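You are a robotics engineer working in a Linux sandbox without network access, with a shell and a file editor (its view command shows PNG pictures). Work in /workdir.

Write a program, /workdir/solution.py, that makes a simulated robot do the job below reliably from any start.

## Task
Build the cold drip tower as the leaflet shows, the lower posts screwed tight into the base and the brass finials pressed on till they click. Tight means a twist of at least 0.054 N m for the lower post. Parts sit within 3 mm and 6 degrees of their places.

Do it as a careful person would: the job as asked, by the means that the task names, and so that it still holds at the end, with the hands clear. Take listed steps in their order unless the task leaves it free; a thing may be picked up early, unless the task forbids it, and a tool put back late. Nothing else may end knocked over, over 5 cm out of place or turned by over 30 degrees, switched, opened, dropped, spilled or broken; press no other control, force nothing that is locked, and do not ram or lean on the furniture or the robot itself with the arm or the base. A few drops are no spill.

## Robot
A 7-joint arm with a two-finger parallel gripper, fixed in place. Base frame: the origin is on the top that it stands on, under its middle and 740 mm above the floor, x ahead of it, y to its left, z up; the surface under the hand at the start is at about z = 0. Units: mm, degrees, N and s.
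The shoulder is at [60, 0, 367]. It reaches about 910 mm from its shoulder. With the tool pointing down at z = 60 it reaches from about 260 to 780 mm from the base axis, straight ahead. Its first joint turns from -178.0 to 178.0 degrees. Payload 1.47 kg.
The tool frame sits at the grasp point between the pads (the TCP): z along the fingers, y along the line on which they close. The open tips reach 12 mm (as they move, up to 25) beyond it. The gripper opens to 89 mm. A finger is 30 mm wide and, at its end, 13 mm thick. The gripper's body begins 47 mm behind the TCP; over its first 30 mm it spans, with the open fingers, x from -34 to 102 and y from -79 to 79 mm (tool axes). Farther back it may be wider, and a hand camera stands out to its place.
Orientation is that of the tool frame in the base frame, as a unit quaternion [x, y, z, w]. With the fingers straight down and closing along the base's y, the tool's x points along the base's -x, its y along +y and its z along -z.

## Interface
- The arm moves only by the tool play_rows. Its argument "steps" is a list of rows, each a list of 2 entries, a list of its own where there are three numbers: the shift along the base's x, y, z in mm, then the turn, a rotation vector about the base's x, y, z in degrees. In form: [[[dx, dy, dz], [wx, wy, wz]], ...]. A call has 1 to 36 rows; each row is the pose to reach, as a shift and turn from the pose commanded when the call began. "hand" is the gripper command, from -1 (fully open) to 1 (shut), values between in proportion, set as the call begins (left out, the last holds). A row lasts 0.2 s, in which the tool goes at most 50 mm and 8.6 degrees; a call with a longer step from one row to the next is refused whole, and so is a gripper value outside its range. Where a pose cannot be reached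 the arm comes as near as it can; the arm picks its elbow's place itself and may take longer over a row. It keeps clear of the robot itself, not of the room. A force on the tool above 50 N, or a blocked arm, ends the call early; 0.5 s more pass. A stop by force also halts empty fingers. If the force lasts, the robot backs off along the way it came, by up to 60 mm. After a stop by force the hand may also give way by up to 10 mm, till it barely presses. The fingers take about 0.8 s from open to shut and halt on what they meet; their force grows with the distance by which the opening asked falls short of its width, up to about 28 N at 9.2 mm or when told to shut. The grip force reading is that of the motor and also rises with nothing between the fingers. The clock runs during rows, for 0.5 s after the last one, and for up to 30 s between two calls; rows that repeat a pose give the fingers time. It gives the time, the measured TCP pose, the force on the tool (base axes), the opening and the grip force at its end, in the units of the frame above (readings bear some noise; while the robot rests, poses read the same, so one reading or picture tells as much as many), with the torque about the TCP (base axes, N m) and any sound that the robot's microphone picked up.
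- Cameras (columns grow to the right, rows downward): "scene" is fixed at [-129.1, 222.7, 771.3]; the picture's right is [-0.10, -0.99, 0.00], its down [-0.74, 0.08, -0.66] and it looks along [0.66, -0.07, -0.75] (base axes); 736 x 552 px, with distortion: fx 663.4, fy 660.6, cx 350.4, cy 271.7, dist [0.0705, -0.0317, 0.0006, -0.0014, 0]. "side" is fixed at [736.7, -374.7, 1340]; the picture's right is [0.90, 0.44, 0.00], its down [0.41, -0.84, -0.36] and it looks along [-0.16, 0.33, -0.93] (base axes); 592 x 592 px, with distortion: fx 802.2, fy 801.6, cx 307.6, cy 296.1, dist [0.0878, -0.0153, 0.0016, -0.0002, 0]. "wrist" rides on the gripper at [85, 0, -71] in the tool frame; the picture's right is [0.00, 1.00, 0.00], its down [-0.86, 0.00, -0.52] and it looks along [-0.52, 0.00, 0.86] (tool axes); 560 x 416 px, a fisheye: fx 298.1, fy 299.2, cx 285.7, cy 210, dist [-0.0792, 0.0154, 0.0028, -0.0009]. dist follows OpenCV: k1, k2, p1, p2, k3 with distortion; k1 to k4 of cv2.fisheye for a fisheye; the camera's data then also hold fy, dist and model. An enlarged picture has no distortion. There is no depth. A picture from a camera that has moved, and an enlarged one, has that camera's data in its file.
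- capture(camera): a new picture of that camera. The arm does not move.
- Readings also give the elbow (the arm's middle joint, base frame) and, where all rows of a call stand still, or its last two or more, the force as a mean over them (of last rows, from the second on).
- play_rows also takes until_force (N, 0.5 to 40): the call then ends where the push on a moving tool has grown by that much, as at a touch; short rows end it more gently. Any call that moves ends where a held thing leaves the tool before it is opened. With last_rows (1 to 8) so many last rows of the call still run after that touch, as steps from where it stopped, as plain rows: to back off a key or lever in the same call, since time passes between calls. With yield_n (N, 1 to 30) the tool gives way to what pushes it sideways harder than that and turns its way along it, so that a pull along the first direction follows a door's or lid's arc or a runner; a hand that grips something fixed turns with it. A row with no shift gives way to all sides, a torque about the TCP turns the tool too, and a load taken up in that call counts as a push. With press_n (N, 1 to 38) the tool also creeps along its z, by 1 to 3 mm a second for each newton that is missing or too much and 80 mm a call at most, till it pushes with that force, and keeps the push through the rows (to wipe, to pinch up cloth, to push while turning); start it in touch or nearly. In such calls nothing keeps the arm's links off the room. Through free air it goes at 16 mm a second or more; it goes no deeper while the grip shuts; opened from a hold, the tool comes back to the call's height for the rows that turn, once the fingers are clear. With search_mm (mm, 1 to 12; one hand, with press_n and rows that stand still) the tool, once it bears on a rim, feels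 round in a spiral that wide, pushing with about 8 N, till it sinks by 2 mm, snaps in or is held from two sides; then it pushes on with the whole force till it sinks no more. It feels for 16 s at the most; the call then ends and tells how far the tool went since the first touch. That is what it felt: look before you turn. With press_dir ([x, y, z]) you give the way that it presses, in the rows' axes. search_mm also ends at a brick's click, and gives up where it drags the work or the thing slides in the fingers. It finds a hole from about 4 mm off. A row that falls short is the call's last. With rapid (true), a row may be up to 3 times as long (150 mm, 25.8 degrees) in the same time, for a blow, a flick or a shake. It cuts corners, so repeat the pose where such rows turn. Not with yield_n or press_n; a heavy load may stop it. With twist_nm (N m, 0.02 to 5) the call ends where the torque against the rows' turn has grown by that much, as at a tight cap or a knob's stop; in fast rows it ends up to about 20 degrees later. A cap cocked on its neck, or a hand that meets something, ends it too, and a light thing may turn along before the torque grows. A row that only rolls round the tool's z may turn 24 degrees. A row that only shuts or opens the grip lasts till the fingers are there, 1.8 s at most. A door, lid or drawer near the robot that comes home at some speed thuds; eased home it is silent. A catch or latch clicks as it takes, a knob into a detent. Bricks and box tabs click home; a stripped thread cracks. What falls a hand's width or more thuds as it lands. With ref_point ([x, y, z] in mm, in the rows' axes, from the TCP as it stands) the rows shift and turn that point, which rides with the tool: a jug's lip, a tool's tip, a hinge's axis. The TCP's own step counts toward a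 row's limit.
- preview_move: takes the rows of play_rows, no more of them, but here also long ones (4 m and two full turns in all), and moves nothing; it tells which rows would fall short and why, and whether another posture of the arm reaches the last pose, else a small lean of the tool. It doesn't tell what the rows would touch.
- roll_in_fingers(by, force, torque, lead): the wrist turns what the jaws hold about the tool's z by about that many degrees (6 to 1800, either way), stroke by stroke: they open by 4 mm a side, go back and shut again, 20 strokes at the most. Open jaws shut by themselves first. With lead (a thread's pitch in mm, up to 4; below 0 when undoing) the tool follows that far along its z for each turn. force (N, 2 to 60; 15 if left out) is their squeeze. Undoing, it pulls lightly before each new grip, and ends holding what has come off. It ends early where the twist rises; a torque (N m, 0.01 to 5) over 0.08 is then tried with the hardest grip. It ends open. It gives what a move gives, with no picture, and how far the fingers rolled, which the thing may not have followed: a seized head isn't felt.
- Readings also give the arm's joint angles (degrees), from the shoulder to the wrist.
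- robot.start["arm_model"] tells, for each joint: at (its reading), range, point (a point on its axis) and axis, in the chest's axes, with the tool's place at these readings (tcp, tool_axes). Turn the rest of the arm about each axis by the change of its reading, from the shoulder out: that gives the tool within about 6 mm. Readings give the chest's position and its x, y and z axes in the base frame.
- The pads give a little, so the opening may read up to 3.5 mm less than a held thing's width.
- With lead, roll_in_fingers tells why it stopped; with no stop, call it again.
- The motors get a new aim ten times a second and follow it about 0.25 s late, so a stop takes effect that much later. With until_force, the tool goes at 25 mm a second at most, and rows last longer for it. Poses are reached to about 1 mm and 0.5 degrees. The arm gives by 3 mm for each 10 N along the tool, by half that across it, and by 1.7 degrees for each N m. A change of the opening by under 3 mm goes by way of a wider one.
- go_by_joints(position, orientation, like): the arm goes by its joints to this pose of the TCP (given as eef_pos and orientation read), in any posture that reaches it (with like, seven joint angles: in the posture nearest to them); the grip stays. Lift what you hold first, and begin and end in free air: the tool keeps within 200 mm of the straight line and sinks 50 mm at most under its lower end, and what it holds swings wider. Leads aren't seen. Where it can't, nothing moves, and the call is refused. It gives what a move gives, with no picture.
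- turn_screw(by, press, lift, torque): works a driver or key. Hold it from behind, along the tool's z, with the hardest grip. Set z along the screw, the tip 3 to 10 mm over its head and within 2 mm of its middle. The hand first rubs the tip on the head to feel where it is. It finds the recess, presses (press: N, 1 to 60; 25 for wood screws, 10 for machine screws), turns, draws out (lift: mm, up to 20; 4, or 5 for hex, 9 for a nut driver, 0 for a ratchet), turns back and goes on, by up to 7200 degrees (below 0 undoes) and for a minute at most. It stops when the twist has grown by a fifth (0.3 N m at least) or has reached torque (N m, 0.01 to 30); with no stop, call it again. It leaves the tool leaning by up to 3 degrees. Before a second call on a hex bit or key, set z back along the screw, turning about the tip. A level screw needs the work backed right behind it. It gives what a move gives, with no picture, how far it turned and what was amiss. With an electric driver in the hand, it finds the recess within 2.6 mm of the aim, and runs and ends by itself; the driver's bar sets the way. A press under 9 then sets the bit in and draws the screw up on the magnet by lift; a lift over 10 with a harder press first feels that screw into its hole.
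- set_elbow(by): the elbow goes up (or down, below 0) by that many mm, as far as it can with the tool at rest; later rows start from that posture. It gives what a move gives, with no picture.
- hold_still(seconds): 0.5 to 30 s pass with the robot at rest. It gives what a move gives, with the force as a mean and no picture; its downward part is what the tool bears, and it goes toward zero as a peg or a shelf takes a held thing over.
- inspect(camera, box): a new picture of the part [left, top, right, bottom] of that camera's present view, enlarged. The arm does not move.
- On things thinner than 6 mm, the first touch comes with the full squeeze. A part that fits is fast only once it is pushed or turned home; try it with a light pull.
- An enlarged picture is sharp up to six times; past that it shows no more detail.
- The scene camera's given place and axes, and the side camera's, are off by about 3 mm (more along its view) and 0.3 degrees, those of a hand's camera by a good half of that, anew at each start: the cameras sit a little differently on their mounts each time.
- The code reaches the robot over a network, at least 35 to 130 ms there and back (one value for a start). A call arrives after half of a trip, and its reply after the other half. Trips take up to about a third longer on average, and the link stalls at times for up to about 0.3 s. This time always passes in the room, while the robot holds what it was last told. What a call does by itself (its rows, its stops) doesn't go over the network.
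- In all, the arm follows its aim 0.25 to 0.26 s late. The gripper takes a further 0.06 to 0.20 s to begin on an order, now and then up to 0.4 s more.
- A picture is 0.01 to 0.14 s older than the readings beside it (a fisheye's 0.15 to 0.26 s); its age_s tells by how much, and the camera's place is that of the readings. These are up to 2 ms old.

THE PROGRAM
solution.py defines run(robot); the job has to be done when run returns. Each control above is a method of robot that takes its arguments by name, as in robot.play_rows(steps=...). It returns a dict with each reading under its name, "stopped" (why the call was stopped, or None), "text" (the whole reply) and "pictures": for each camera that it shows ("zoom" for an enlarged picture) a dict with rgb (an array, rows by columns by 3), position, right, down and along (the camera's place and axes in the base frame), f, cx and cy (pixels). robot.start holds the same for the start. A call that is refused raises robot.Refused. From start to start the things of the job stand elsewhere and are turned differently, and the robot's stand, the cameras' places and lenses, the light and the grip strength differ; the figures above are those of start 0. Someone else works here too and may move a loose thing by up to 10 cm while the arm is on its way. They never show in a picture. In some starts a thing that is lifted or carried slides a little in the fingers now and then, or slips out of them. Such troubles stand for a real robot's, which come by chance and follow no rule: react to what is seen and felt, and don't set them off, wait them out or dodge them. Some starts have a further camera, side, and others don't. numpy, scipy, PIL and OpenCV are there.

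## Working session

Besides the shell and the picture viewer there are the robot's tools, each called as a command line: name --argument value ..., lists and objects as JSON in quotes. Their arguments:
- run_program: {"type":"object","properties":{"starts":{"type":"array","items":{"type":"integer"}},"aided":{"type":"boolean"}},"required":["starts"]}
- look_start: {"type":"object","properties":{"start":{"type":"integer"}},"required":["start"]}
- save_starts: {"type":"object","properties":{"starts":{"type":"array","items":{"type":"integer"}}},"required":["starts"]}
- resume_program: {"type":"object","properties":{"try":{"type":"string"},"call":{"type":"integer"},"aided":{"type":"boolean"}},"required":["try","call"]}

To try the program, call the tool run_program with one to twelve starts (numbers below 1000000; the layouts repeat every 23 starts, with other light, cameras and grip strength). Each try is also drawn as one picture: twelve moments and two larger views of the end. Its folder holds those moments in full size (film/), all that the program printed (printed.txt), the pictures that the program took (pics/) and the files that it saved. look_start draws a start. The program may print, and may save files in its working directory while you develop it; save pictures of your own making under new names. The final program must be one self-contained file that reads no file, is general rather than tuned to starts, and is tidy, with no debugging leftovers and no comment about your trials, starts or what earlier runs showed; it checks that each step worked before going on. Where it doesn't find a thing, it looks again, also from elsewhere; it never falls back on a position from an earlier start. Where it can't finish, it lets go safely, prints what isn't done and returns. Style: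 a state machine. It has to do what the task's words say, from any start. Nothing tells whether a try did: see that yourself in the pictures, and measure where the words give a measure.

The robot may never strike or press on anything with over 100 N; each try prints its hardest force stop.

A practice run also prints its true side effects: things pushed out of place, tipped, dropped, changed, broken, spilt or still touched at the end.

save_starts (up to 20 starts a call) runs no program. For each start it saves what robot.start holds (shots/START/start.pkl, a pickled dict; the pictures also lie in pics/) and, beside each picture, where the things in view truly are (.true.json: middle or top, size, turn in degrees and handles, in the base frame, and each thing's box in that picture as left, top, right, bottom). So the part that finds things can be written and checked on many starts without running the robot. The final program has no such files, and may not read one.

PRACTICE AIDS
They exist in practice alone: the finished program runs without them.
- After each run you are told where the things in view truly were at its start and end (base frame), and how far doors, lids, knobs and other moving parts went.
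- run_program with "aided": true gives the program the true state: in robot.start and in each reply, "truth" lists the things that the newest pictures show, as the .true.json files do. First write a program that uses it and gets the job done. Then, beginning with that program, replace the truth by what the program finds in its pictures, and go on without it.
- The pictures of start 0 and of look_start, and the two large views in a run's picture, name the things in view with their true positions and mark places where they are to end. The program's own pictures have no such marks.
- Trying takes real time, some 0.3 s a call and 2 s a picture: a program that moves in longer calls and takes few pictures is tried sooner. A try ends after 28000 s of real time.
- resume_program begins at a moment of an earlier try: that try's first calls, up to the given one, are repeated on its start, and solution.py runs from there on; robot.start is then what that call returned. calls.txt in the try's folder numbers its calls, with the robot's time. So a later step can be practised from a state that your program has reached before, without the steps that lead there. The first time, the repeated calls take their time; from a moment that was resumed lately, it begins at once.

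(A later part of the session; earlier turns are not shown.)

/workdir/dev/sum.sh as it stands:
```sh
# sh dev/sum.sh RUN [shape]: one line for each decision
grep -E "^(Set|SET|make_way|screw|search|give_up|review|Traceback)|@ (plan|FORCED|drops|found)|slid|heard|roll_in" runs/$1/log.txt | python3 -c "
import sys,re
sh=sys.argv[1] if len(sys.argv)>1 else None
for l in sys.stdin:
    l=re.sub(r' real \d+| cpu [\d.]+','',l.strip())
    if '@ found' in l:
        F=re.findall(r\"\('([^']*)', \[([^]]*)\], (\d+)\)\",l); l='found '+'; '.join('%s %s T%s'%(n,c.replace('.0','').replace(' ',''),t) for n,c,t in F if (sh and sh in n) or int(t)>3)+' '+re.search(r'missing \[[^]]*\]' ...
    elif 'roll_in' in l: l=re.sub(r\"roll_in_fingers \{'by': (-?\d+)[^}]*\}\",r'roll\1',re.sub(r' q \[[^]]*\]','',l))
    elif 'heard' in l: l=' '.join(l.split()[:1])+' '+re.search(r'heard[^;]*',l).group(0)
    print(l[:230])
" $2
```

run_program --starts '[44,45,46,47,51,53,54,55,57,58,59,60]' --aided true

```text
start 44: the program ran to its end; ended at 1343 s after 471 calls; force stops 0; side effects: none; picture: runs/036_start44/film.png
truly, at the start (base frame, mm): upper post middle [575.0, 193.0, 62.0], turned 0.0 degrees; upper post middle [625.0, 193.0, 62.0], turned 0.0 degrees; upper post middle [675.0, 193.0, 62.0], turned 0.0 degrees; wide holed shelf middle [250.0, 11.0, 30.0], turned 0.0 degrees; narrow holed shelf middle [830.0, 11.0, 30.0], turned 0.0 degrees; small glass carafe middle [361.0, -22.0, 46.0], turned 0.0 degrees; grounds glass middle [330.0, 132.0, 44.0], turned -73.0 degrees; ceramic filter middle [218.0, 235.0, 34.0], turned 120.0 degrees; drip spreader middle [310.0, 241.0, 23.0], turned 97.0 degrees; brass drip valve middle [659.0, -38.0, 35.0], turned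 106.0 degrees; water glass middle [638.0, 287.0, 43.0], turned -157.0 degrees; walnut tower lid middle [865.0, 184.0, 27.0], turned -94.0 degrees; lower post middle [405.0, 193.0, 76.0], turned 0.0 degrees; brass finial middle [766.0, 108.0, 24.0], turned -70.0 degrees; lower post middle [455.0, 193.0, 76.0], turned 0.0 degrees; brass finial middle [428.0, 112.0, 24.0], turned -57.0 degrees
truly, at the end (base frame, mm): upper post middle [540.0, 78.0, 178.0], turned 0.0 degrees; upper post middle [490.0, -8.0, 178.0], turned -15.0 degrees; upper post middle [590.0, -9.0, 178.0], turned 15.0 degrees; wide holed shelf middle [540.0, 21.0, 124.0], turned 0.0 degrees; narrow holed shelf middle [541.0, 20.0, 212.0], turned 0.0 degrees; small glass carafe middle [541.0, 20.0, 57.0], turned 15.0 degrees; grounds glass middle [541.0, 21.0, 130.0], turned -58.0 degrees; ceramic filter middle [541.0, 20.0, 130.0], turned 93.0 degrees; drip spreader middle [541.0, 22.0, 166.0], turned 37.0 degrees; brass drip valve middle [541.0, 20.0, 209.0], turned 91.0 degrees; water glass middle [541.0, 21.0, 261.0], turned -178.0 degrees; walnut tower lid middle [541.0, 21.0, 312.0], turned -79.0 degrees; lower post middle [590.0, -9.0, 83.0], turned 2.0 degrees; brass finial middle [590.0, -9.0, 229.0], turned -154.0 degrees; lower post middle [490.0, -8.0, 83.0], turned 16.0 degrees; brass finial middle [540.0, 78.0, 229.0], turned -87.0 degrees
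Setback in approach: the finial is not where it was seen
The tower is built.
sim 1343 real 3786 cpu 561

start 45: the program ran to its end; ended at 1374 s after 492 calls; force stops 0; side effects: none; picture: runs/036_start45/film.png
truly, at the start (base frame, mm): upper post middle [543.0, -270.0, 62.0], turned -45.0 degrees; upper post middle [578.0, -305.0, 62.0], turned -45.0 degrees; upper post middle [614.0, -341.0, 62.0], turned -45.0 degrees; wide holed shelf middle [185.0, -169.0, 30.0], turned -45.0 degrees; narrow holed shelf middle [595.0, -579.0, 30.0], turned -45.0 degrees; small glass carafe middle [262.0, -305.0, 46.0], turned -4.0 degrees; grounds glass middle [380.0, -203.0, 43.0], turned -138.0 degrees; ceramic filter middle [238.0, -3.0, 34.0], turned 20.0 degrees; drip spreader middle [327.0, -30.0, 23.0], turned 142.0 degrees; brass drip valve middle [675.0, -341.0, 35.0], turned 50.0 degrees; water glass middle [500.0, -449.0, 55.0], turned -125.0 degrees; walnut tower lid middle [680.0, -443.0, 27.0], turned 148.0 degrees; lower post middle [423.0, -150.0, 76.0], turned -45.0 degrees; brass finial middle [421.0, -514.0, 24.0], turned -90.0 degrees; lower post middle [458.0, -185.0, 76.0], turned -45.0 degrees; brass finial middle [422.0, -66.0, 12.0], turned 30.0 degrees
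truly, at the end (base frame, mm): upper post middle [438.0, -326.0, 178.0], turned -45.0 degrees; upper post middle [340.0, -351.0, 178.0], turned -60.0 degrees; upper post middle [412.0, -423.0, 178.0], turned -104.0 degrees; wide holed shelf middle [397.0, -367.0, 124.0], turned -45.0 degrees; narrow holed shelf middle [397.0, -367.0, 212.0], turned 75.0 degrees; small glass carafe middle [396.0, -367.0, 57.0], turned -19.0 degrees; grounds glass middle [397.0, -367.0, 130.0], turned 179.0 degrees; ceramic filter middle [396.0, -368.0, 130.0], turned 14.0 degrees; drip spreader middle [397.0, -368.0, 166.0], turned 91.0 degrees; brass drip valve middle [398.0, -367.0, 209.0], turned 19.0 degrees; water glass middle [398.0, -367.0, 261.0], turned -110.0 degrees; walnut tower lid middle [398.0, -368.0, 312.0], turned 148.0 degrees; lower post middle [412.0, -423.0, 83.0], turned -119.0 degrees; brass finial middle [438.0, -326.0, 229.0], turned -60.0 degrees; lower post middle [340.0, -352.0, 83.0], turned -43.0 degrees; brass finial middle [340.0, -351.0, 229.0], turned 30.0 degrees
Setback in approach: the filter is not where it was seen
The tower is built.
sim 1374 real 3874 cpu 556

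start 46: the program ran to its end; ended at 1264 s after 459 calls; force stops 0; side effects: none; picture: runs/036_start46/film.png
truly, at the start (base frame, mm): upper post middle [575.0, 193.0, 62.0], turned 0.0 degrees; upper post middle [625.0, 193.0, 62.0], turned 0.0 degrees; upper post middle [675.0, 193.0, 62.0], turned 0.0 degrees; wide holed shelf middle [250.0, 11.0, 30.0], turned 0.0 degrees; narrow holed shelf middle [830.0, 11.0, 30.0], turned 0.0 degrees; small glass carafe middle [376.0, 5.0, 46.0], turned 178.0 degrees; grounds glass middle [390.0, 83.0, 46.0], turned 0.0 degrees; ceramic filter middle [296.0, 122.0, 34.0], turned 108.0 degrees; drip spreader middle [244.0, 205.0, 23.0], turned 118.0 degrees; brass drip valve middle [535.0, 149.0, 35.0], turned -90.0 degrees; water glass middle [649.0, 267.0, 43.0], turned -93.0 degrees; walnut tower lid middle [845.0, 184.0, 27.0], turned 43.0 degrees; lower post middle [405.0, 193.0, 76.0], turned 0.0 degrees; brass finial middle [361.0, 232.0, 24.0], turned 35.0 degrees; lower post middle [455.0, 193.0, 76.0], turned 0.0 degrees; brass finial middle [527.0, 227.0, 24.0], turned 116.0 degrees
truly, at the end (base frame, mm): upper post middle [540.0, 79.0, 178.0], turned 30.0 degrees; upper post middle [590.0, -8.0, 178.0], turned -15.0 degrees; upper post middle [489.0, -8.0, 178.0], turned -15.0 degrees; wide holed shelf middle [540.0, 21.0, 124.0], turned 0.0 degrees; narrow holed shelf middle [540.0, 21.0, 212.0], turned 0.0 degrees; small glass carafe middle [539.0, 21.0, 57.0], turned 163.0 degrees; grounds glass middle [540.0, 21.0, 130.0], turned -30.0 degrees; ceramic filter middle [540.0, 21.0, 130.0], turned 89.0 degrees; drip spreader middle [541.0, 21.0, 166.0], turned 104.0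 degrees; brass drip valve middle [540.0, 22.0, 209.0], turned -149.0 degrees; water glass middle [541.0, 22.0, 261.0], turned -108.0 degrees; walnut tower lid middle [540.0, 22.0, 312.0], turned 58.0 degrees; lower post middle [590.0, -8.0, 83.0], turned 3.0 degrees; brass finial middle [489.0, -8.0, 229.0], turned -25.0 degrees; lower post middle [489.0, -8.0, 83.0], turned 18.0 degrees; brass finial middle [540.0, 79.0, 229.0], turned 116.0 degrees
The tower is built.
sim 1264 real 3293 cpu 416

start 47: the program ran to its end; ended at 1366 s after 498 calls; force stops 0; side effects: none; picture: runs/036_start47/film.png
truly, at the start (base frame, mm): upper post middle [543.0, -270.0, 62.0], turned -45.0 degrees; upper post middle [578.0, -305.0, 62.0], turned -45.0 degrees; upper post middle [614.0, -341.0, 62.0], turned -45.0 degrees; wide holed shelf middle [185.0, -169.0, 30.0], turned -45.0 degrees; narrow holed shelf middle [595.0, -579.0, 30.0], turned -45.0 degrees; small glass carafe middle [239.0, -331.0, 46.0], turned -117.0 degrees; grounds glass middle [379.0, -184.0, 44.0], turned -67.0 degrees; ceramic filter middle [457.0, -92.0, 28.0], turned -134.0 degrees; drip spreader middle [296.0, -59.0, 23.0], turned 180.0 degrees; brass drip valve middle [433.0, -504.0, 35.0], turned -5.0 degrees; water glass middle [568.0, -443.0, 55.0], turned 40.0 degrees; walnut tower lid middle [693.0, -509.0, 27.0], turned 132.0 degrees; lower post middle [423.0, -150.0, 76.0], turned -45.0 degrees; brass finial middle [346.0, -18.0, 24.0], turned 97.0 degrees; lower post middle [458.0, -185.0, 76.0], turned -45.0 degrees; brass finial middle [600.0, -393.0, 24.0], turned 81.0 degrees
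truly, at the end (base frame, mm): upper post middle [437.0, -326.0, 178.0], turned -45.0 degrees; upper post middle [340.0, -353.0, 178.0], turned -60.0 degrees; upper post middle [412.0, -423.0, 178.0], turned -30.0 degrees; wide holed shelf middle [397.0, -368.0, 124.0], turned -45.0 degrees; narrow holed shelf middle [397.0, -367.0, 212.0], turned -45.0 degrees; small glass carafe middle [397.0, -367.0, 57.0], turned -147.0 degrees; grounds glass middle [397.0, -368.0, 130.0], turned -113.0 degrees; ceramic filter middle [397.0, -369.0, 130.0], turned 161.0 degrees; drip spreader middle [398.0, -369.0, 166.0], turned 127.0 degrees; brass drip valve middle [398.0, -368.0, 209.0], turned 42.0 degrees; water glass middle [397.0, -368.0, 261.0], turned 10.0 degrees; walnut tower lid middle [397.0, -368.0, 312.0], turned -78.0 degrees; lower post middle [412.0, -423.0, 83.0], turned -118.0 degrees; brass finial middle [340.0, -353.0, 229.0], turned 44.0 degrees; lower post middle [437.0, -326.0, 83.0], turned -57.0 degrees; brass finial middle [412.0, -423.0, 229.0], turned 21.0 degrees
Setback in approach: the filter is not where it was seen
The tower is built.
sim 1366 real 3646 cpu 465

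start 51: the program ran to its end; ended at 1269 s after 471 calls; force stops 0; side effects: none; picture: runs/036_start51/film.png
truly, at the start (base frame, mm): upper post middle [575.0, 193.0, 62.0], turned 0.0 degrees; upper post middle [625.0, 193.0, 62.0], turned 0.0 degrees; upper post middle [675.0, 193.0, 62.0], turned 0.0 degrees; wide holed shelf middle [250.0, 11.0, 30.0], turned 0.0 degrees; narrow holed shelf middle [830.0, 11.0, 30.0], turned 0.0 degrees; small glass carafe middle [381.0, 24.0, 46.0], turned -151.0 degrees; grounds glass middle [407.0, 136.0, 44.0], turned 101.0 degrees; ceramic filter middle [164.0, 199.0, 34.0], turned -103.0 degrees; drip spreader middle [261.0, 185.0, 23.0], turned -59.0 degrees; brass drip valve middle [723.0, 155.0, 35.0], turned 77.0 degrees; water glass middle [675.0, 47.0, 55.0], turned -98.0 degrees; walnut tower lid middle [790.0, 138.0, 27.0], turned -178.0 degrees; lower post middle [405.0, 193.0, 76.0], turned 0.0 degrees; brass finial middle [663.0, 129.0, 24.0], turned 16.0 degrees; lower post middle [455.0, 193.0, 76.0], turned 0.0 degrees; brass finial middle [354.0, 230.0, 24.0], turned -106.0 degrees
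truly, at the end (base frame, mm): upper post middle [540.0, 79.0, 178.0], turned 1.0 degrees; upper post middle [490.0, -9.0, 178.0], turned -14.0 degrees; upper post middle [591.0, -8.0, 178.0], turned -4.0 degrees; wide holed shelf middle [541.0, 21.0, 124.0], turned 0.0 degrees; narrow holed shelf middle [540.0, 21.0, 212.0], turned -120.0 degrees; small glass carafe middle [540.0, 21.0, 57.0], turned -150.0 degrees; grounds glass middle [541.0, 20.0, 130.0], turned 41.0 degrees; ceramic filter middle [541.0, 20.0, 130.0], turned -146.0 degrees; drip spreader middle [541.0, 20.0, 166.0], turned -105.0 degrees; brass drip valve middle [540.0, 20.0, 209.0], turned 77.0 degrees; water glass middle [541.0, 20.0, 261.0], turned -83.0 degrees; walnut tower lid middle [540.0, 19.0, 312.0], turned -163.0 degrees; lower post middle [590.0, -8.0, 83.0], turned -73.0 degrees; brass finial middle [591.0, -8.0, 229.0], turned -14.0 degrees; lower post middle [540.0, 79.0, 83.0], turned -12.0 degrees; brass finial middle [540.0, 79.0, 229.0], turned -122.0 degrees
The tower is built.
sim 1269 real 3551 cpu 460

start 53: the program ran to its end; ended at 1510 s after 558 calls; force stops 0; side effects: none; picture: runs/036_start53/film.png
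truly, at the start (base frame, mm): upper post middle [543.0, -270.0, 62.0], turned -45.0 degrees; upper post middle [578.0, -305.0, 62.0], turned -45.0 degrees; upper post middle [614.0, -341.0, 62.0], turned -45.0 degrees; wide holed shelf middle [185.0, -169.0, 30.0], turned -45.0 degrees; narrow holed shelf middle [595.0, -579.0, 30.0], turned -45.0 degrees; small glass carafe middle [267.0, -284.0, 46.0], turned -45.0 degrees; grounds glass middle [395.0, -194.0, 44.0], turned 124.0 degrees; ceramic filter middle [476.0, -274.0, 34.0], turned -17.0 degrees; drip spreader middle [296.0, -23.0, 23.0], turned 31.0 degrees; brass drip valve middle [652.0, -392.0, 35.0], turned -163.0 degrees; water glass middle [563.0, -389.0, 55.0], turned 46.0 degrees; walnut tower lid middle [714.0, -517.0, 27.0], turned 7.0 degrees; lower post middle [423.0, -150.0, 76.0], turned -45.0 degrees; brass finial middle [324.0, -151.0, 24.0], turned -61.0 degrees; lower post middle [458.0, -185.0, 76.0], turned -45.0 degrees; brass finial middle [204.0, -304.0, 24.0], turned 128.0 degrees
truly, at the end (base frame, mm): upper post middle [438.0, -326.0, 178.0], turned -45.0 degrees; upper post middle [341.0, -351.0, 178.0], turned -46.0 degrees; upper post middle [411.0, -423.0, 178.0], turned -105.0 degrees; wide holed shelf middle [397.0, -368.0, 124.0], turned -45.0 degrees; narrow holed shelf middle [396.0, -367.0, 212.0], turned 75.0 degrees; small glass carafe middle [396.0, -367.0, 57.0], turned -19.0 degrees; grounds glass middle [397.0, -368.0, 130.0], turned 82.0 degrees; ceramic filter middle [397.0, -368.0, 130.0], turned -78.0 degrees; drip spreader middle [397.0, -368.0, 166.0], turned -29.0 degrees; brass drip valve middle [396.0, -368.0, 209.0], turned -128.0 degrees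; water glass middle [397.0, -368.0, 261.0], turned 40.0 degrees; walnut tower lid middle [397.0, -368.0, 312.0], turned -7.0 degrees; lower post middle [411.0, -423.0, 83.0], turned -42.0 degrees; brass finial middle [411.0, -423.0, 229.0], turned -106.0 degrees; lower post middle [341.0, -352.0, 83.0], turned -42.0 degrees; brass finial middle [341.0, -351.0, 229.0], turned 128.0 degrees
Setback in lift: the part slid in the fingers
Setback in recover: the part left the fingers
Setback in approach: the valve is not where it was seen
The tower is built.
sim 1510 real 3908 cpu 518

start 54: the program ran to its end; ended at 1622 s after 616 calls; force stops 0; side effects: none; picture: runs/036_start54/film.png
truly, at the start (base frame, mm): upper post middle [543.0, -270.0, 62.0], turned -45.0 degrees; upper post middle [578.0, -305.0, 62.0], turned -45.0 degrees; upper post middle [614.0, -341.0, 62.0], turned -45.0 degrees; wide holed shelf middle [185.0, -169.0, 30.0], turned -45.0 degrees; narrow holed shelf middle [595.0, -579.0, 30.0], turned -45.0 degrees; small glass carafe middle [297.0, -245.0, 46.0], turned -74.0 degrees; grounds glass middle [362.0, 48.0, 27.0], turned 76.0 degrees; ceramic filter middle [392.0, -62.0, 34.0], turned -68.0 degrees; drip spreader middle [257.0, -23.0, 23.0], turned 160.0 degrees; brass drip valve middle [639.0, -467.0, 35.0], turned 25.0 degrees; water glass middle [513.0, -426.0, 55.0], turned 53.0 degrees; walnut tower lid middle [706.0, -385.0, 27.0], turned -64.0 degrees; lower post middle [423.0, -150.0, 76.0], turned -45.0 degrees; brass finial middle [574.0, -235.0, 24.0], turned -58.0 degrees; lower post middle [458.0, -185.0, 76.0], turned -45.0 degrees; brass finial middle [501.0, -624.0, 12.0], turned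 59.0 degrees
truly, at the end (base frame, mm): upper post middle [437.0, -325.0, 178.0], turned -44.0 degrees; upper post middle [340.0, -352.0, 178.0], turned -59.0 degrees; upper post middle [412.0, -423.0, 178.0], turned -90.0 degrees; wide holed shelf middle [396.0, -367.0, 124.0], turned -45.0 degrees; narrow holed shelf middle [397.0, -367.0, 212.0], turned -165.0 degrees; small glass carafe middle [396.0, -367.0, 57.0], turned -89.0 degrees; grounds glass middle [396.0, -368.0, 130.0], turned 37.0 degrees; ceramic filter middle [397.0, -367.0, 130.0], turned -86.0 degrees; drip spreader middle [396.0, -368.0, 166.0], turned 130.0 degrees; brass drip valve middle [242.0, -310.0, 27.0], turned -60.0 degrees; water glass middle [332.0, -68.0, 41.0], turned -12.0 degrees; walnut tower lid middle [412.0, -232.0, 27.0], turned -64.0 degrees; lower post middle [412.0, -423.0, 83.0], turned -42.0 degrees; brass finial middle [437.0, -325.0, 229.0], turned -87.0 degrees; lower post middle [340.0, -352.0, 83.0], turned -28.0 degrees; brass finial middle [501.0, -624.0, 12.0], turned 59.0 degrees
Setback in seat: the narrow shelf does not go into its seat
Setback in make_way: the finial cannot be gripped
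Setback in make_way: the finial cannot be gripped
Not done: finial, valve, water glass, lid
sim 1622 real 4097 cpu 523

start 55: the program ran to its end; ended at 1246 s after 470 calls; force stops 0; side effects: none; picture: runs/036_start55/film.png
truly, at the start (base frame, mm): upper post middle [543.0, -270.0, 62.0], turned -45.0 degrees; upper post middle [578.0, -305.0, 62.0], turned -45.0 degrees; upper post middle [614.0, -341.0, 62.0], turned -45.0 degrees; wide holed shelf middle [185.0, -169.0, 30.0], turned -45.0 degrees; narrow holed shelf middle [595.0, -579.0, 30.0], turned -45.0 degrees; small glass carafe middle [231.0, -303.0, 46.0], turned 172.0 degrees; grounds glass middle [342.0, -149.0, 44.0], turned 121.0 degrees; ceramic filter middle [446.0, -77.0, 28.0], turned -180.0 degrees; drip spreader middle [277.0, -8.0, 23.0], turned -157.0 degrees; brass drip valve middle [483.0, -534.0, 35.0], turned 15.0 degrees; water glass middle [646.0, -262.0, 43.0], turned -143.0 degrees; walnut tower lid middle [731.0, -473.0, 27.0], turned 175.0 degrees; lower post middle [423.0, -150.0, 76.0], turned -45.0 degrees; brass finial middle [516.0, -339.0, 24.0], turned -114.0 degrees; lower post middle [458.0, -185.0, 76.0], turned -45.0 degrees; brass finial middle [656.0, -410.0, 24.0], turned 101.0 degrees
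truly, at the end (base frame, mm): upper post middle [437.0, -325.0, 178.0], turned -45.0 degrees; upper post middle [341.0, -352.0, 178.0], turned -60.0 degrees; upper post middle [412.0, -423.0, 178.0], turned -29.0 degrees; wide holed shelf middle [397.0, -367.0, 124.0], turned -45.0 degrees; narrow holed shelf middle [397.0, -367.0, 212.0], turned 75.0 degrees; small glass carafe middle [397.0, -367.0, 57.0], turned 157.0 degrees; grounds glass middle [397.0, -368.0, 130.0], turned 61.0 degrees; ceramic filter middle [397.0, -368.0, 130.0], turned 101.0 degrees; drip spreader middle [398.0, -368.0, 166.0], turned 143.0 degrees; brass drip valve middle [397.0, -366.0, 209.0], turned 30.0 degrees; water glass middle [397.0, -366.0, 261.0], turned -158.0 degrees; walnut tower lid middle [397.0, -366.0, 312.0], turned 160.0 degrees; lower post middle [340.0, -352.0, 83.0], turned -41.0 degrees; brass finial middle [412.0, -423.0, 229.0], turned -99.0 degrees; lower post middle [412.0, -423.0, 83.0], turned -58.0 degrees; brass finial middle [341.0, -352.0, 229.0], turned 86.0 degrees
The tower is built.
sim 1246 real 3321 cpu 397

start 57: the program ran to its end; ended at 1460 s after 529 calls; force stops 0; side effects: none; picture: runs/036_start57/film.png
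truly, at the start (base frame, mm): upper post middle [543.0, -270.0, 62.0], turned -45.0 degrees; upper post middle [578.0, -305.0, 62.0], turned -45.0 degrees; upper post middle [614.0, -341.0, 62.0], turned -45.0 degrees; wide holed shelf middle [185.0, -169.0, 30.0], turned -45.0 degrees; narrow holed shelf middle [595.0, -579.0, 30.0], turned -45.0 degrees; small glass carafe middle [221.0, -312.0, 46.0], turned -175.0 degrees; grounds glass middle [322.0, -264.0, 44.0], turned 33.0 degrees; ceramic filter middle [595.0, -227.0, 28.0], turned 109.0 degrees; drip spreader middle [285.0, 21.0, 23.0], turned 74.0 degrees; brass drip valve middle [418.0, -548.0, 23.0], turned -144.0 degrees; water glass middle [593.0, -413.0, 55.0], turned -128.0 degrees; walnut tower lid middle [750.0, -476.0, 27.0], turned -20.0 degrees; lower post middle [423.0, -150.0, 76.0], turned -45.0 degrees; brass finial middle [472.0, -448.0, 24.0], turned -41.0 degrees; lower post middle [458.0, -185.0, 76.0], turned -45.0 degrees; brass finial middle [438.0, -115.0, 24.0], turned -94.0 degrees
truly, at the end (base frame, mm): upper post middle [437.0, -327.0, 178.0], turned -44.0 degrees; upper post middle [341.0, -352.0, 178.0], turned -60.0 degrees; upper post middle [412.0, -424.0, 178.0], turned -30.0 degrees; wide holed shelf middle [397.0, -367.0, 124.0], turned -45.0 degrees; narrow holed shelf middle [396.0, -367.0, 212.0], turned -45.0 degrees; small glass carafe middle [396.0, -367.0, 57.0], turned 175.0 degrees; grounds glass middle [398.0, -367.0, 130.0], turned 47.0 degrees; ceramic filter middle [397.0, -367.0, 130.0], turned 33.0 degrees; drip spreader middle [398.0, -367.0, 166.0], turned -1.0 degrees; brass drip valve middle [396.0, -367.0, 209.0], turned -170.0 degrees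; water glass middle [396.0, -367.0, 261.0], turned -128.0 degrees; walnut tower lid middle [397.0, -367.0, 312.0], turned 88.0 degrees; lower post middle [411.0, -423.0, 83.0], turned -78.0 degrees; brass finial middle [341.0, -352.0, 229.0], turned -45.0 degrees; lower post middle [341.0, -352.0, 83.0], turned -28.0 degrees; brass finial middle [437.0, -327.0, 229.0], turned -153.0 degrees
Setback in carry: the part left the fingers
Setback in lift: the part left the fingers
Setback in lift: the part left the fingers
The tower is built.
sim 1460 real 3690 cpu 516

start 58: the program ran to its end; ended at 1308 s after 448 calls; force stops 0; side effects: none; picture: runs/036_start58/film.png
truly, at the start (base frame, mm): upper post middle [575.0, 193.0, 62.0], turned 0.0 degrees; upper post middle [625.0, 193.0, 62.0], turned 0.0 degrees; upper post middle [675.0, 193.0, 62.0], turned 0.0 degrees; wide holed shelf middle [250.0, 11.0, 30.0], turned 0.0 degrees; narrow holed shelf middle [830.0, 11.0, 30.0], turned 0.0 degrees; small glass carafe middle [418.0, -21.0, 46.0], turned -94.0 degrees; grounds glass middle [614.0, 302.0, 27.0], turned 9.0 degrees; ceramic filter middle [200.0, 142.0, 34.0], turned -97.0 degrees; drip spreader middle [289.0, 242.0, 23.0], turned -5.0 degrees; brass drip valve middle [698.0, -93.0, 23.0], turned -83.0 degrees; water glass middle [666.0, 138.0, 55.0], turned -167.0 degrees; walnut tower lid middle [774.0, 141.0, 27.0], turned -106.0 degrees; lower post middle [405.0, 193.0, 76.0], turned 0.0 degrees; brass finial middle [346.0, 129.0, 24.0], turned -142.0 degrees; lower post middle [455.0, 193.0, 76.0], turned 0.0 degrees; brass finial middle [409.0, 48.0, 24.0], turned 43.0 degrees
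truly, at the end (base frame, mm): upper post middle [539.0, 79.0, 178.0], turned 0.0 degrees; upper post middle [490.0, -9.0, 178.0], turned 0.0 degrees; upper post middle [590.0, -8.0, 178.0], turned -30.0 degrees; wide holed shelf middle [540.0, 20.0, 124.0], turned 0.0 degrees; narrow holed shelf middle [540.0, 20.0, 212.0], turned 0.0 degrees; small glass carafe middle [540.0, 21.0, 57.0], turned -94.0 degrees; grounds glass middle [540.0, 20.0, 130.0], turned 37.0 degrees; ceramic filter middle [540.0, 21.0, 130.0], turned -124.0 degrees; drip spreader middle [540.0, 20.0, 166.0], turned -65.0 degrees; brass drip valve middle [540.0, 20.0, 209.0], turned -113.0 degrees; water glass middle [540.0, 20.0, 261.0], turned -167.0 degrees; walnut tower lid middle [540.0, 19.0, 312.0], turned -91.0 degrees; lower post middle [590.0, -8.0, 83.0], turned 6.0 degrees; brass finial middle [490.0, -9.0, 229.0], turned -172.0 degrees; lower post middle [490.0, -8.0, 83.0], turned 17.0 degrees; brass finial middle [590.0, -8.0, 229.0], turned -2.0 degrees
The tower is built.
sim 1307 real 3801 cpu 563

start 59: the program ran to its end; ended at 1390 s after 510 calls; force stops 0; side effects: none; picture: runs/036_start59/film.png
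truly, at the start (base frame, mm): upper post middle [543.0, -270.0, 62.0], turned -45.0 degrees; upper post middle [578.0, -305.0, 62.0], turned -45.0 degrees; upper post middle [614.0, -341.0, 62.0], turned -45.0 degrees; wide holed shelf middle [185.0, -169.0, 30.0], turned -45.0 degrees; narrow holed shelf middle [595.0, -579.0, 30.0], turned -45.0 degrees; small glass carafe middle [267.0, -284.0, 46.0], turned -45.0 degrees; grounds glass middle [303.0, -115.0, 44.0], turned -24.0 degrees; ceramic filter middle [366.0, -159.0, 34.0], turned -132.0 degrees; drip spreader middle [261.0, -22.0, 23.0], turned 139.0 degrees; brass drip valve middle [784.0, -444.0, 35.0], turned -68.0 degrees; water glass middle [419.0, -522.0, 55.0], turned -34.0 degrees; walnut tower lid middle [641.0, -448.0, 27.0], turned 46.0 degrees; lower post middle [423.0, -150.0, 76.0], turned -45.0 degrees; brass finial middle [231.0, 25.0, 12.0], turned 168.0 degrees; lower post middle [458.0, -185.0, 76.0], turned -45.0 degrees; brass finial middle [388.0, -20.0, 12.0], turned -66.0 degrees
truly, at the end (base frame, mm): upper post middle [437.0, -326.0, 178.0], turned -45.0 degrees; upper post middle [340.0, -352.0, 178.0], turned -65.0 degrees; upper post middle [411.0, -423.0, 178.0], turned -90.0 degrees; wide holed shelf middle [396.0, -367.0, 124.0], turned -46.0 degrees; narrow holed shelf middle [396.0, -367.0, 212.0], turned 75.0 degrees; small glass carafe middle [396.0, -368.0, 57.0], turned -59.0 degrees; grounds glass middle [396.0, -366.0, 130.0], turned -63.0 degrees; ceramic filter middle [396.0, -366.0, 130.0], turned -168.0 degrees; drip spreader middle [396.0, -367.0, 166.0], turned 109.0 degrees; brass drip valve middle [407.0, -231.0, 26.0], turned 2.0 degrees; water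 glass middle [334.0, -68.0, 41.0], turned 168.0 degrees; walnut tower lid middle [242.0, -303.0, 27.0], turned 46.0 degrees; lower post middle [411.0, -423.0, 83.0], turned -88.0 degrees; brass finial middle [231.0, 25.0, 12.0], turned 168.0 degrees; lower post middle [340.0, -352.0, 83.0], turned -34.0 degrees; brass finial middle [437.0, -326.0, 229.0], turned -36.0 degrees
Setback in approach: the carafe is not where it was seen
Setback in lift: the part slid in the fingers
Setback in lift: the part left the fingers
Setback in make_way: the finial cannot be gripped
Setback in approach: go_by_joints was refused: it found no way there; nothing moved
Not done: finial, valve, water glass, lid
sim 1390 real 3714 cpu 521

start 60: the program ran to its end; ended at 1396 s after 506 calls; force stops 0; side effects: none; picture: runs/036_start60/film.png
truly, at the start (base frame, mm): upper post middle [543.0, -270.0, 62.0], turned -45.0 degrees; upper post middle [578.0, -305.0, 62.0], turned -45.0 degrees; upper post middle [614.0, -341.0, 62.0], turned -45.0 degrees; wide holed shelf middle [185.0, -169.0, 30.0], turned -45.0 degrees; narrow holed shelf middle [595.0, -579.0, 30.0], turned -45.0 degrees; small glass carafe middle [223.0, -306.0, 46.0], turned -94.0 degrees; grounds glass middle [270.0, -45.0, 44.0], turned -48.0 degrees; ceramic filter middle [501.0, -130.0, 28.0], turned -115.0 degrees; drip spreader middle [330.0, -102.0, 23.0], turned -146.0 degrees; brass drip valve middle [688.0, -387.0, 35.0], turned -175.0 degrees; water glass middle [519.0, -476.0, 55.0], turned 75.0 degrees; walnut tower lid middle [760.0, -433.0, 27.0], turned -42.0 degrees; lower post middle [423.0, -150.0, 76.0], turned -45.0 degrees; brass finial middle [425.0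, -206.0, 24.0], turned -77.0 degrees; lower post middle [458.0, -185.0, 76.0], turned -45.0 degrees; brass finial middle [345.0, 11.0, 12.0], turned -158.0 degrees
truly, at the end (base frame, mm): upper post middle [437.0, -326.0, 178.0], turned -45.0 degrees; upper post middle [340.0, -352.0, 178.0], turned -60.0 degrees; upper post middle [412.0, -423.0, 178.0], turned -105.0 degrees; wide holed shelf middle [396.0, -368.0, 124.0], turned -45.0 degrees; narrow holed shelf middle [397.0, -367.0, 212.0], turned 75.0 degrees; small glass carafe middle [397.0, -368.0, 57.0], turned -123.0 degrees; grounds glass middle [395.0, -368.0, 130.0], turned -93.0 degrees; ceramic filter middle [395.0, -367.0, 130.0], turned -133.0 degrees; drip spreader middle [395.0, -368.0, 166.0], turned -161.0 degrees; brass drip valve middle [397.0, -368.0, 209.0], turned 155.0 degrees; water glass middle [397.0, -368.0, 261.0], turned 60.0 degrees; walnut tower lid middle [397.0, -369.0, 312.0], turned -4.0 degrees; lower post middle [411.0, -423.0, 83.0], turned -43.0 degrees; brass finial middle [437.0, -326.0, 229.0], turned -92.0 degrees; lower post middle [340.0, -352.0, 83.0], turned -28.0 degrees; brass finial middle [412.0, -423.0, 229.0], turned -157.0 degrees
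Setback in lift: the part left the fingers
Setback in grasp: the fingers met something on their way to the finial
The tower is built.
sim 1396 real 3931 cpu 614
```

```bash
cd /workdir; sh dev/sum.sh 036_start54 finial | tail -40; echo; sh dev/sum.sh 036_start59 finial | tail -40; grep -E "leant|heard: pop" runs/036*/log.txt | cut -c1-260
```

```text
117 445 roll1500 [412.1, -423.2, 116.3] o 22.7 F [-0.4, -0.8, -0.8] fingers rolled: 1050.0 ; strokes: 7
118 465 roll1500 [412.0, -423.6, 116.9] o 22.7 F [0.1, -0.2, -0.3] fingers rolled: 11.0 ; strokes: 2 ; stopped: the twist at the wrist rose to the torque asked for
119 476 roll90 [411.8, -423.7, 116.6] o 22.7 F [0.7, 0.7, -0.6] fingers rolled: 2.0 ; strokes: 2 ; stopped: the twist at the wrist rose to the torque asked for
@ plan wide shelf [ 184. -168.   29.] T1 lean 0 hold [  0. -45.  23.] cost 0.6
@ plan grounds glass [362.  49.  25.] T79 lean -75 hold [50.  0. 28.] cost 5.6
@ plan filter [392. -61.  33.] T0 lean 0 hold [ 0.  0. 62.] cost 4.3
@ plan spreader [256. -23.  21.] T0 lean -15 hold [14.  0. 36.] cost 3.2
@ plan upper post [ 543. -270.   62.] T0 lean 0 hold [ 0. -0. 77.] cost 0.2
@ plan upper post [ 578. -305.   61.] T0 lean 0 hold [ 0. -0. 77.] cost 0.4
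@ plan upper post [ 613. -341.   61.] T0 lean 0 hold [ 0.  0. 77.] cost 0.3
@ plan narrow shelf [ 594. -579.   29.] T0 lean -45 hold [16. 41. 21.] cost 5.6
SETBACK seat the narrow shelf does not go into its seat
search 11 narrow shelf
found finial 493,-121,11 T0; finial 573,-235,23 T0; finial 499,-624,14 T11 missing []
@ plan narrow shelf [ 346. -118.   15.] T0 lean -45 hold [16. 41. 21.] cost 4.4
@ plan finial [ 573. -235.   23.] T0 lean 0 hold [-0.  0. 30.] cost 1.7
483 heard: snap 
@ plan finial [ 493. -121.   11.] T0 lean 15 hold [-4.  0. 34.] cost 2.8
506 heard: snap 
make_way 14 finial
@ plan water glass [ 512. -426.   54.] T0 lean 45 hold [-35.   0.  42.] cost 4.0
search 14 finial
found finial 499,-624,14 T11; water glass 332,-68,40 T90 missing []
make_way 14 finial
@ plan valve [ 638. -467.   34.] T0 lean 15 hold [-1. -0. 55.] cost 3.2
search 14 finial
found finial 499,-624,14 T11; water glass 332,-68,40 T90; valve 241,-309,26 T74 missing []
make_way 14 finial
@ plan lid [ 704. -385.   26.] T0 lean 15 hold [-7. -0. 43.] cost 2.8
search 14 finial
found finial 499,-624,14 T11; water glass 332,-68,40 T90; valve 241,-309,26 T74 missing []
make_way 14 finial
SETBACK make_way the finial cannot be gripped
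search 14 finial
found finial 500,-624,13 T3; water glass 332,-68,40 T90; valve 241,-309,26 T74 missing []
make_way 14 finial
SETBACK make_way the finial cannot be gripped
search 14 finial
found finial 500,-624,13 T3; water glass 332,-68,40 T90; valve 241,-309,26 T74 missing []
give_up 14 finial

133 486 roll90 [411.6, -423.0, 115.5] o 22.7 F [0.8, -0.4, -0.4] fingers rolled: 2.0 ; strokes: 2 ; stopped: the twist at the wrist rose to the torque asked for
@ plan wide shelf [ 185. -168.   29.] T0 lean 0 hold [ -0. -45.  23.] cost 0.7
SETBACK lift the part slid in the fingers
SETBACK lift the part left the fingers
search 4 wide shelf
found finial 495,-472,24 T0; finial 389,-20,11 T0; finial 232,23,12 T120 missing []
@ plan wide shelf [ 185. -192.   29.] T0 lean 0 hold [ 0. 45. 23.] cost 0.9
@ plan grounds glass [ 304. -115.   43.] T0 lean 0 hold [-0.  0. 62.] cost 0.6
@ plan filter [ 366. -158.   33.] T0 lean 0 hold [ 0.  0. 62.] cost 3.9
@ plan spreader [261. -21.  21.] T0 lean -15 hold [14.  0. 36.] cost 2.9
@ plan upper post [ 543. -270.   62.] T0 lean 0 hold [ 0. -0. 77.] cost 0.2
@ plan upper post [ 579. -305.   62.] T0 lean 0 hold [ 0. -0. 77.] cost 0.4
@ plan upper post [ 614. -340.   61.] T0 lean 0 hold [-0.  0. 77.] cost 0.3
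@ plan narrow shelf [ 595. -579.   29.] T0 lean 45 hold [-16. -41.  21.] cost 5.9
@ plan finial [389. -20.  11.] T0 lean 0 hold [ 0. -0. 30.] cost 3.1
374 heard: snap 
@ plan finial [ 495. -472.   24.] T0 lean -15 hold [-6. -0. 34.] cost 4.6
397 heard: snap 
make_way 14 finial
@ plan water glass [ 419. -522.   54.] T0 lean 60 hold [-53.  -0.  38.] cost 4.0
search 14 finial
found finial 231,23,14 T128; water glass 334,-68,40 T90 missing []
make_way 14 finial
@ plan lid [ 640. -448.   26.] T0 lean 15 hold [-7.  0. 43.] cost 2.4
search 14 finial
found finial 231,23,14 T128; water glass 334,-68,40 T90 missing []
make_way 14 finial
@ plan valve [ 784. -444.   34.] T0 lean 45 hold [-18.   0.  49.] cost 6.1
search 14 finial
found finial 231,23,14 T128; water glass 334,-68,40 T90; valve 407,-230,26 T74 missing []
make_way 14 finial
SETBACK make_way the finial cannot be gripped
search 14 finial
found finial 231,25,13 T127; water glass 334,-68,40 T90; valve 407,-230,26 T74 missing []
make_way 14 finial
@ plan finial [231.  25.  13.] T127 lean 135 hold [-14.  -0.  17.] cost 14.2
SETBACK approach go_by_joints was refused: it found no way there; nothing moved
search 14 finial
found finial 231,25,13 T127; water glass 334,-68,40 T90; valve 407,-230,26 T74 missing []
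give_up 14 finial
```

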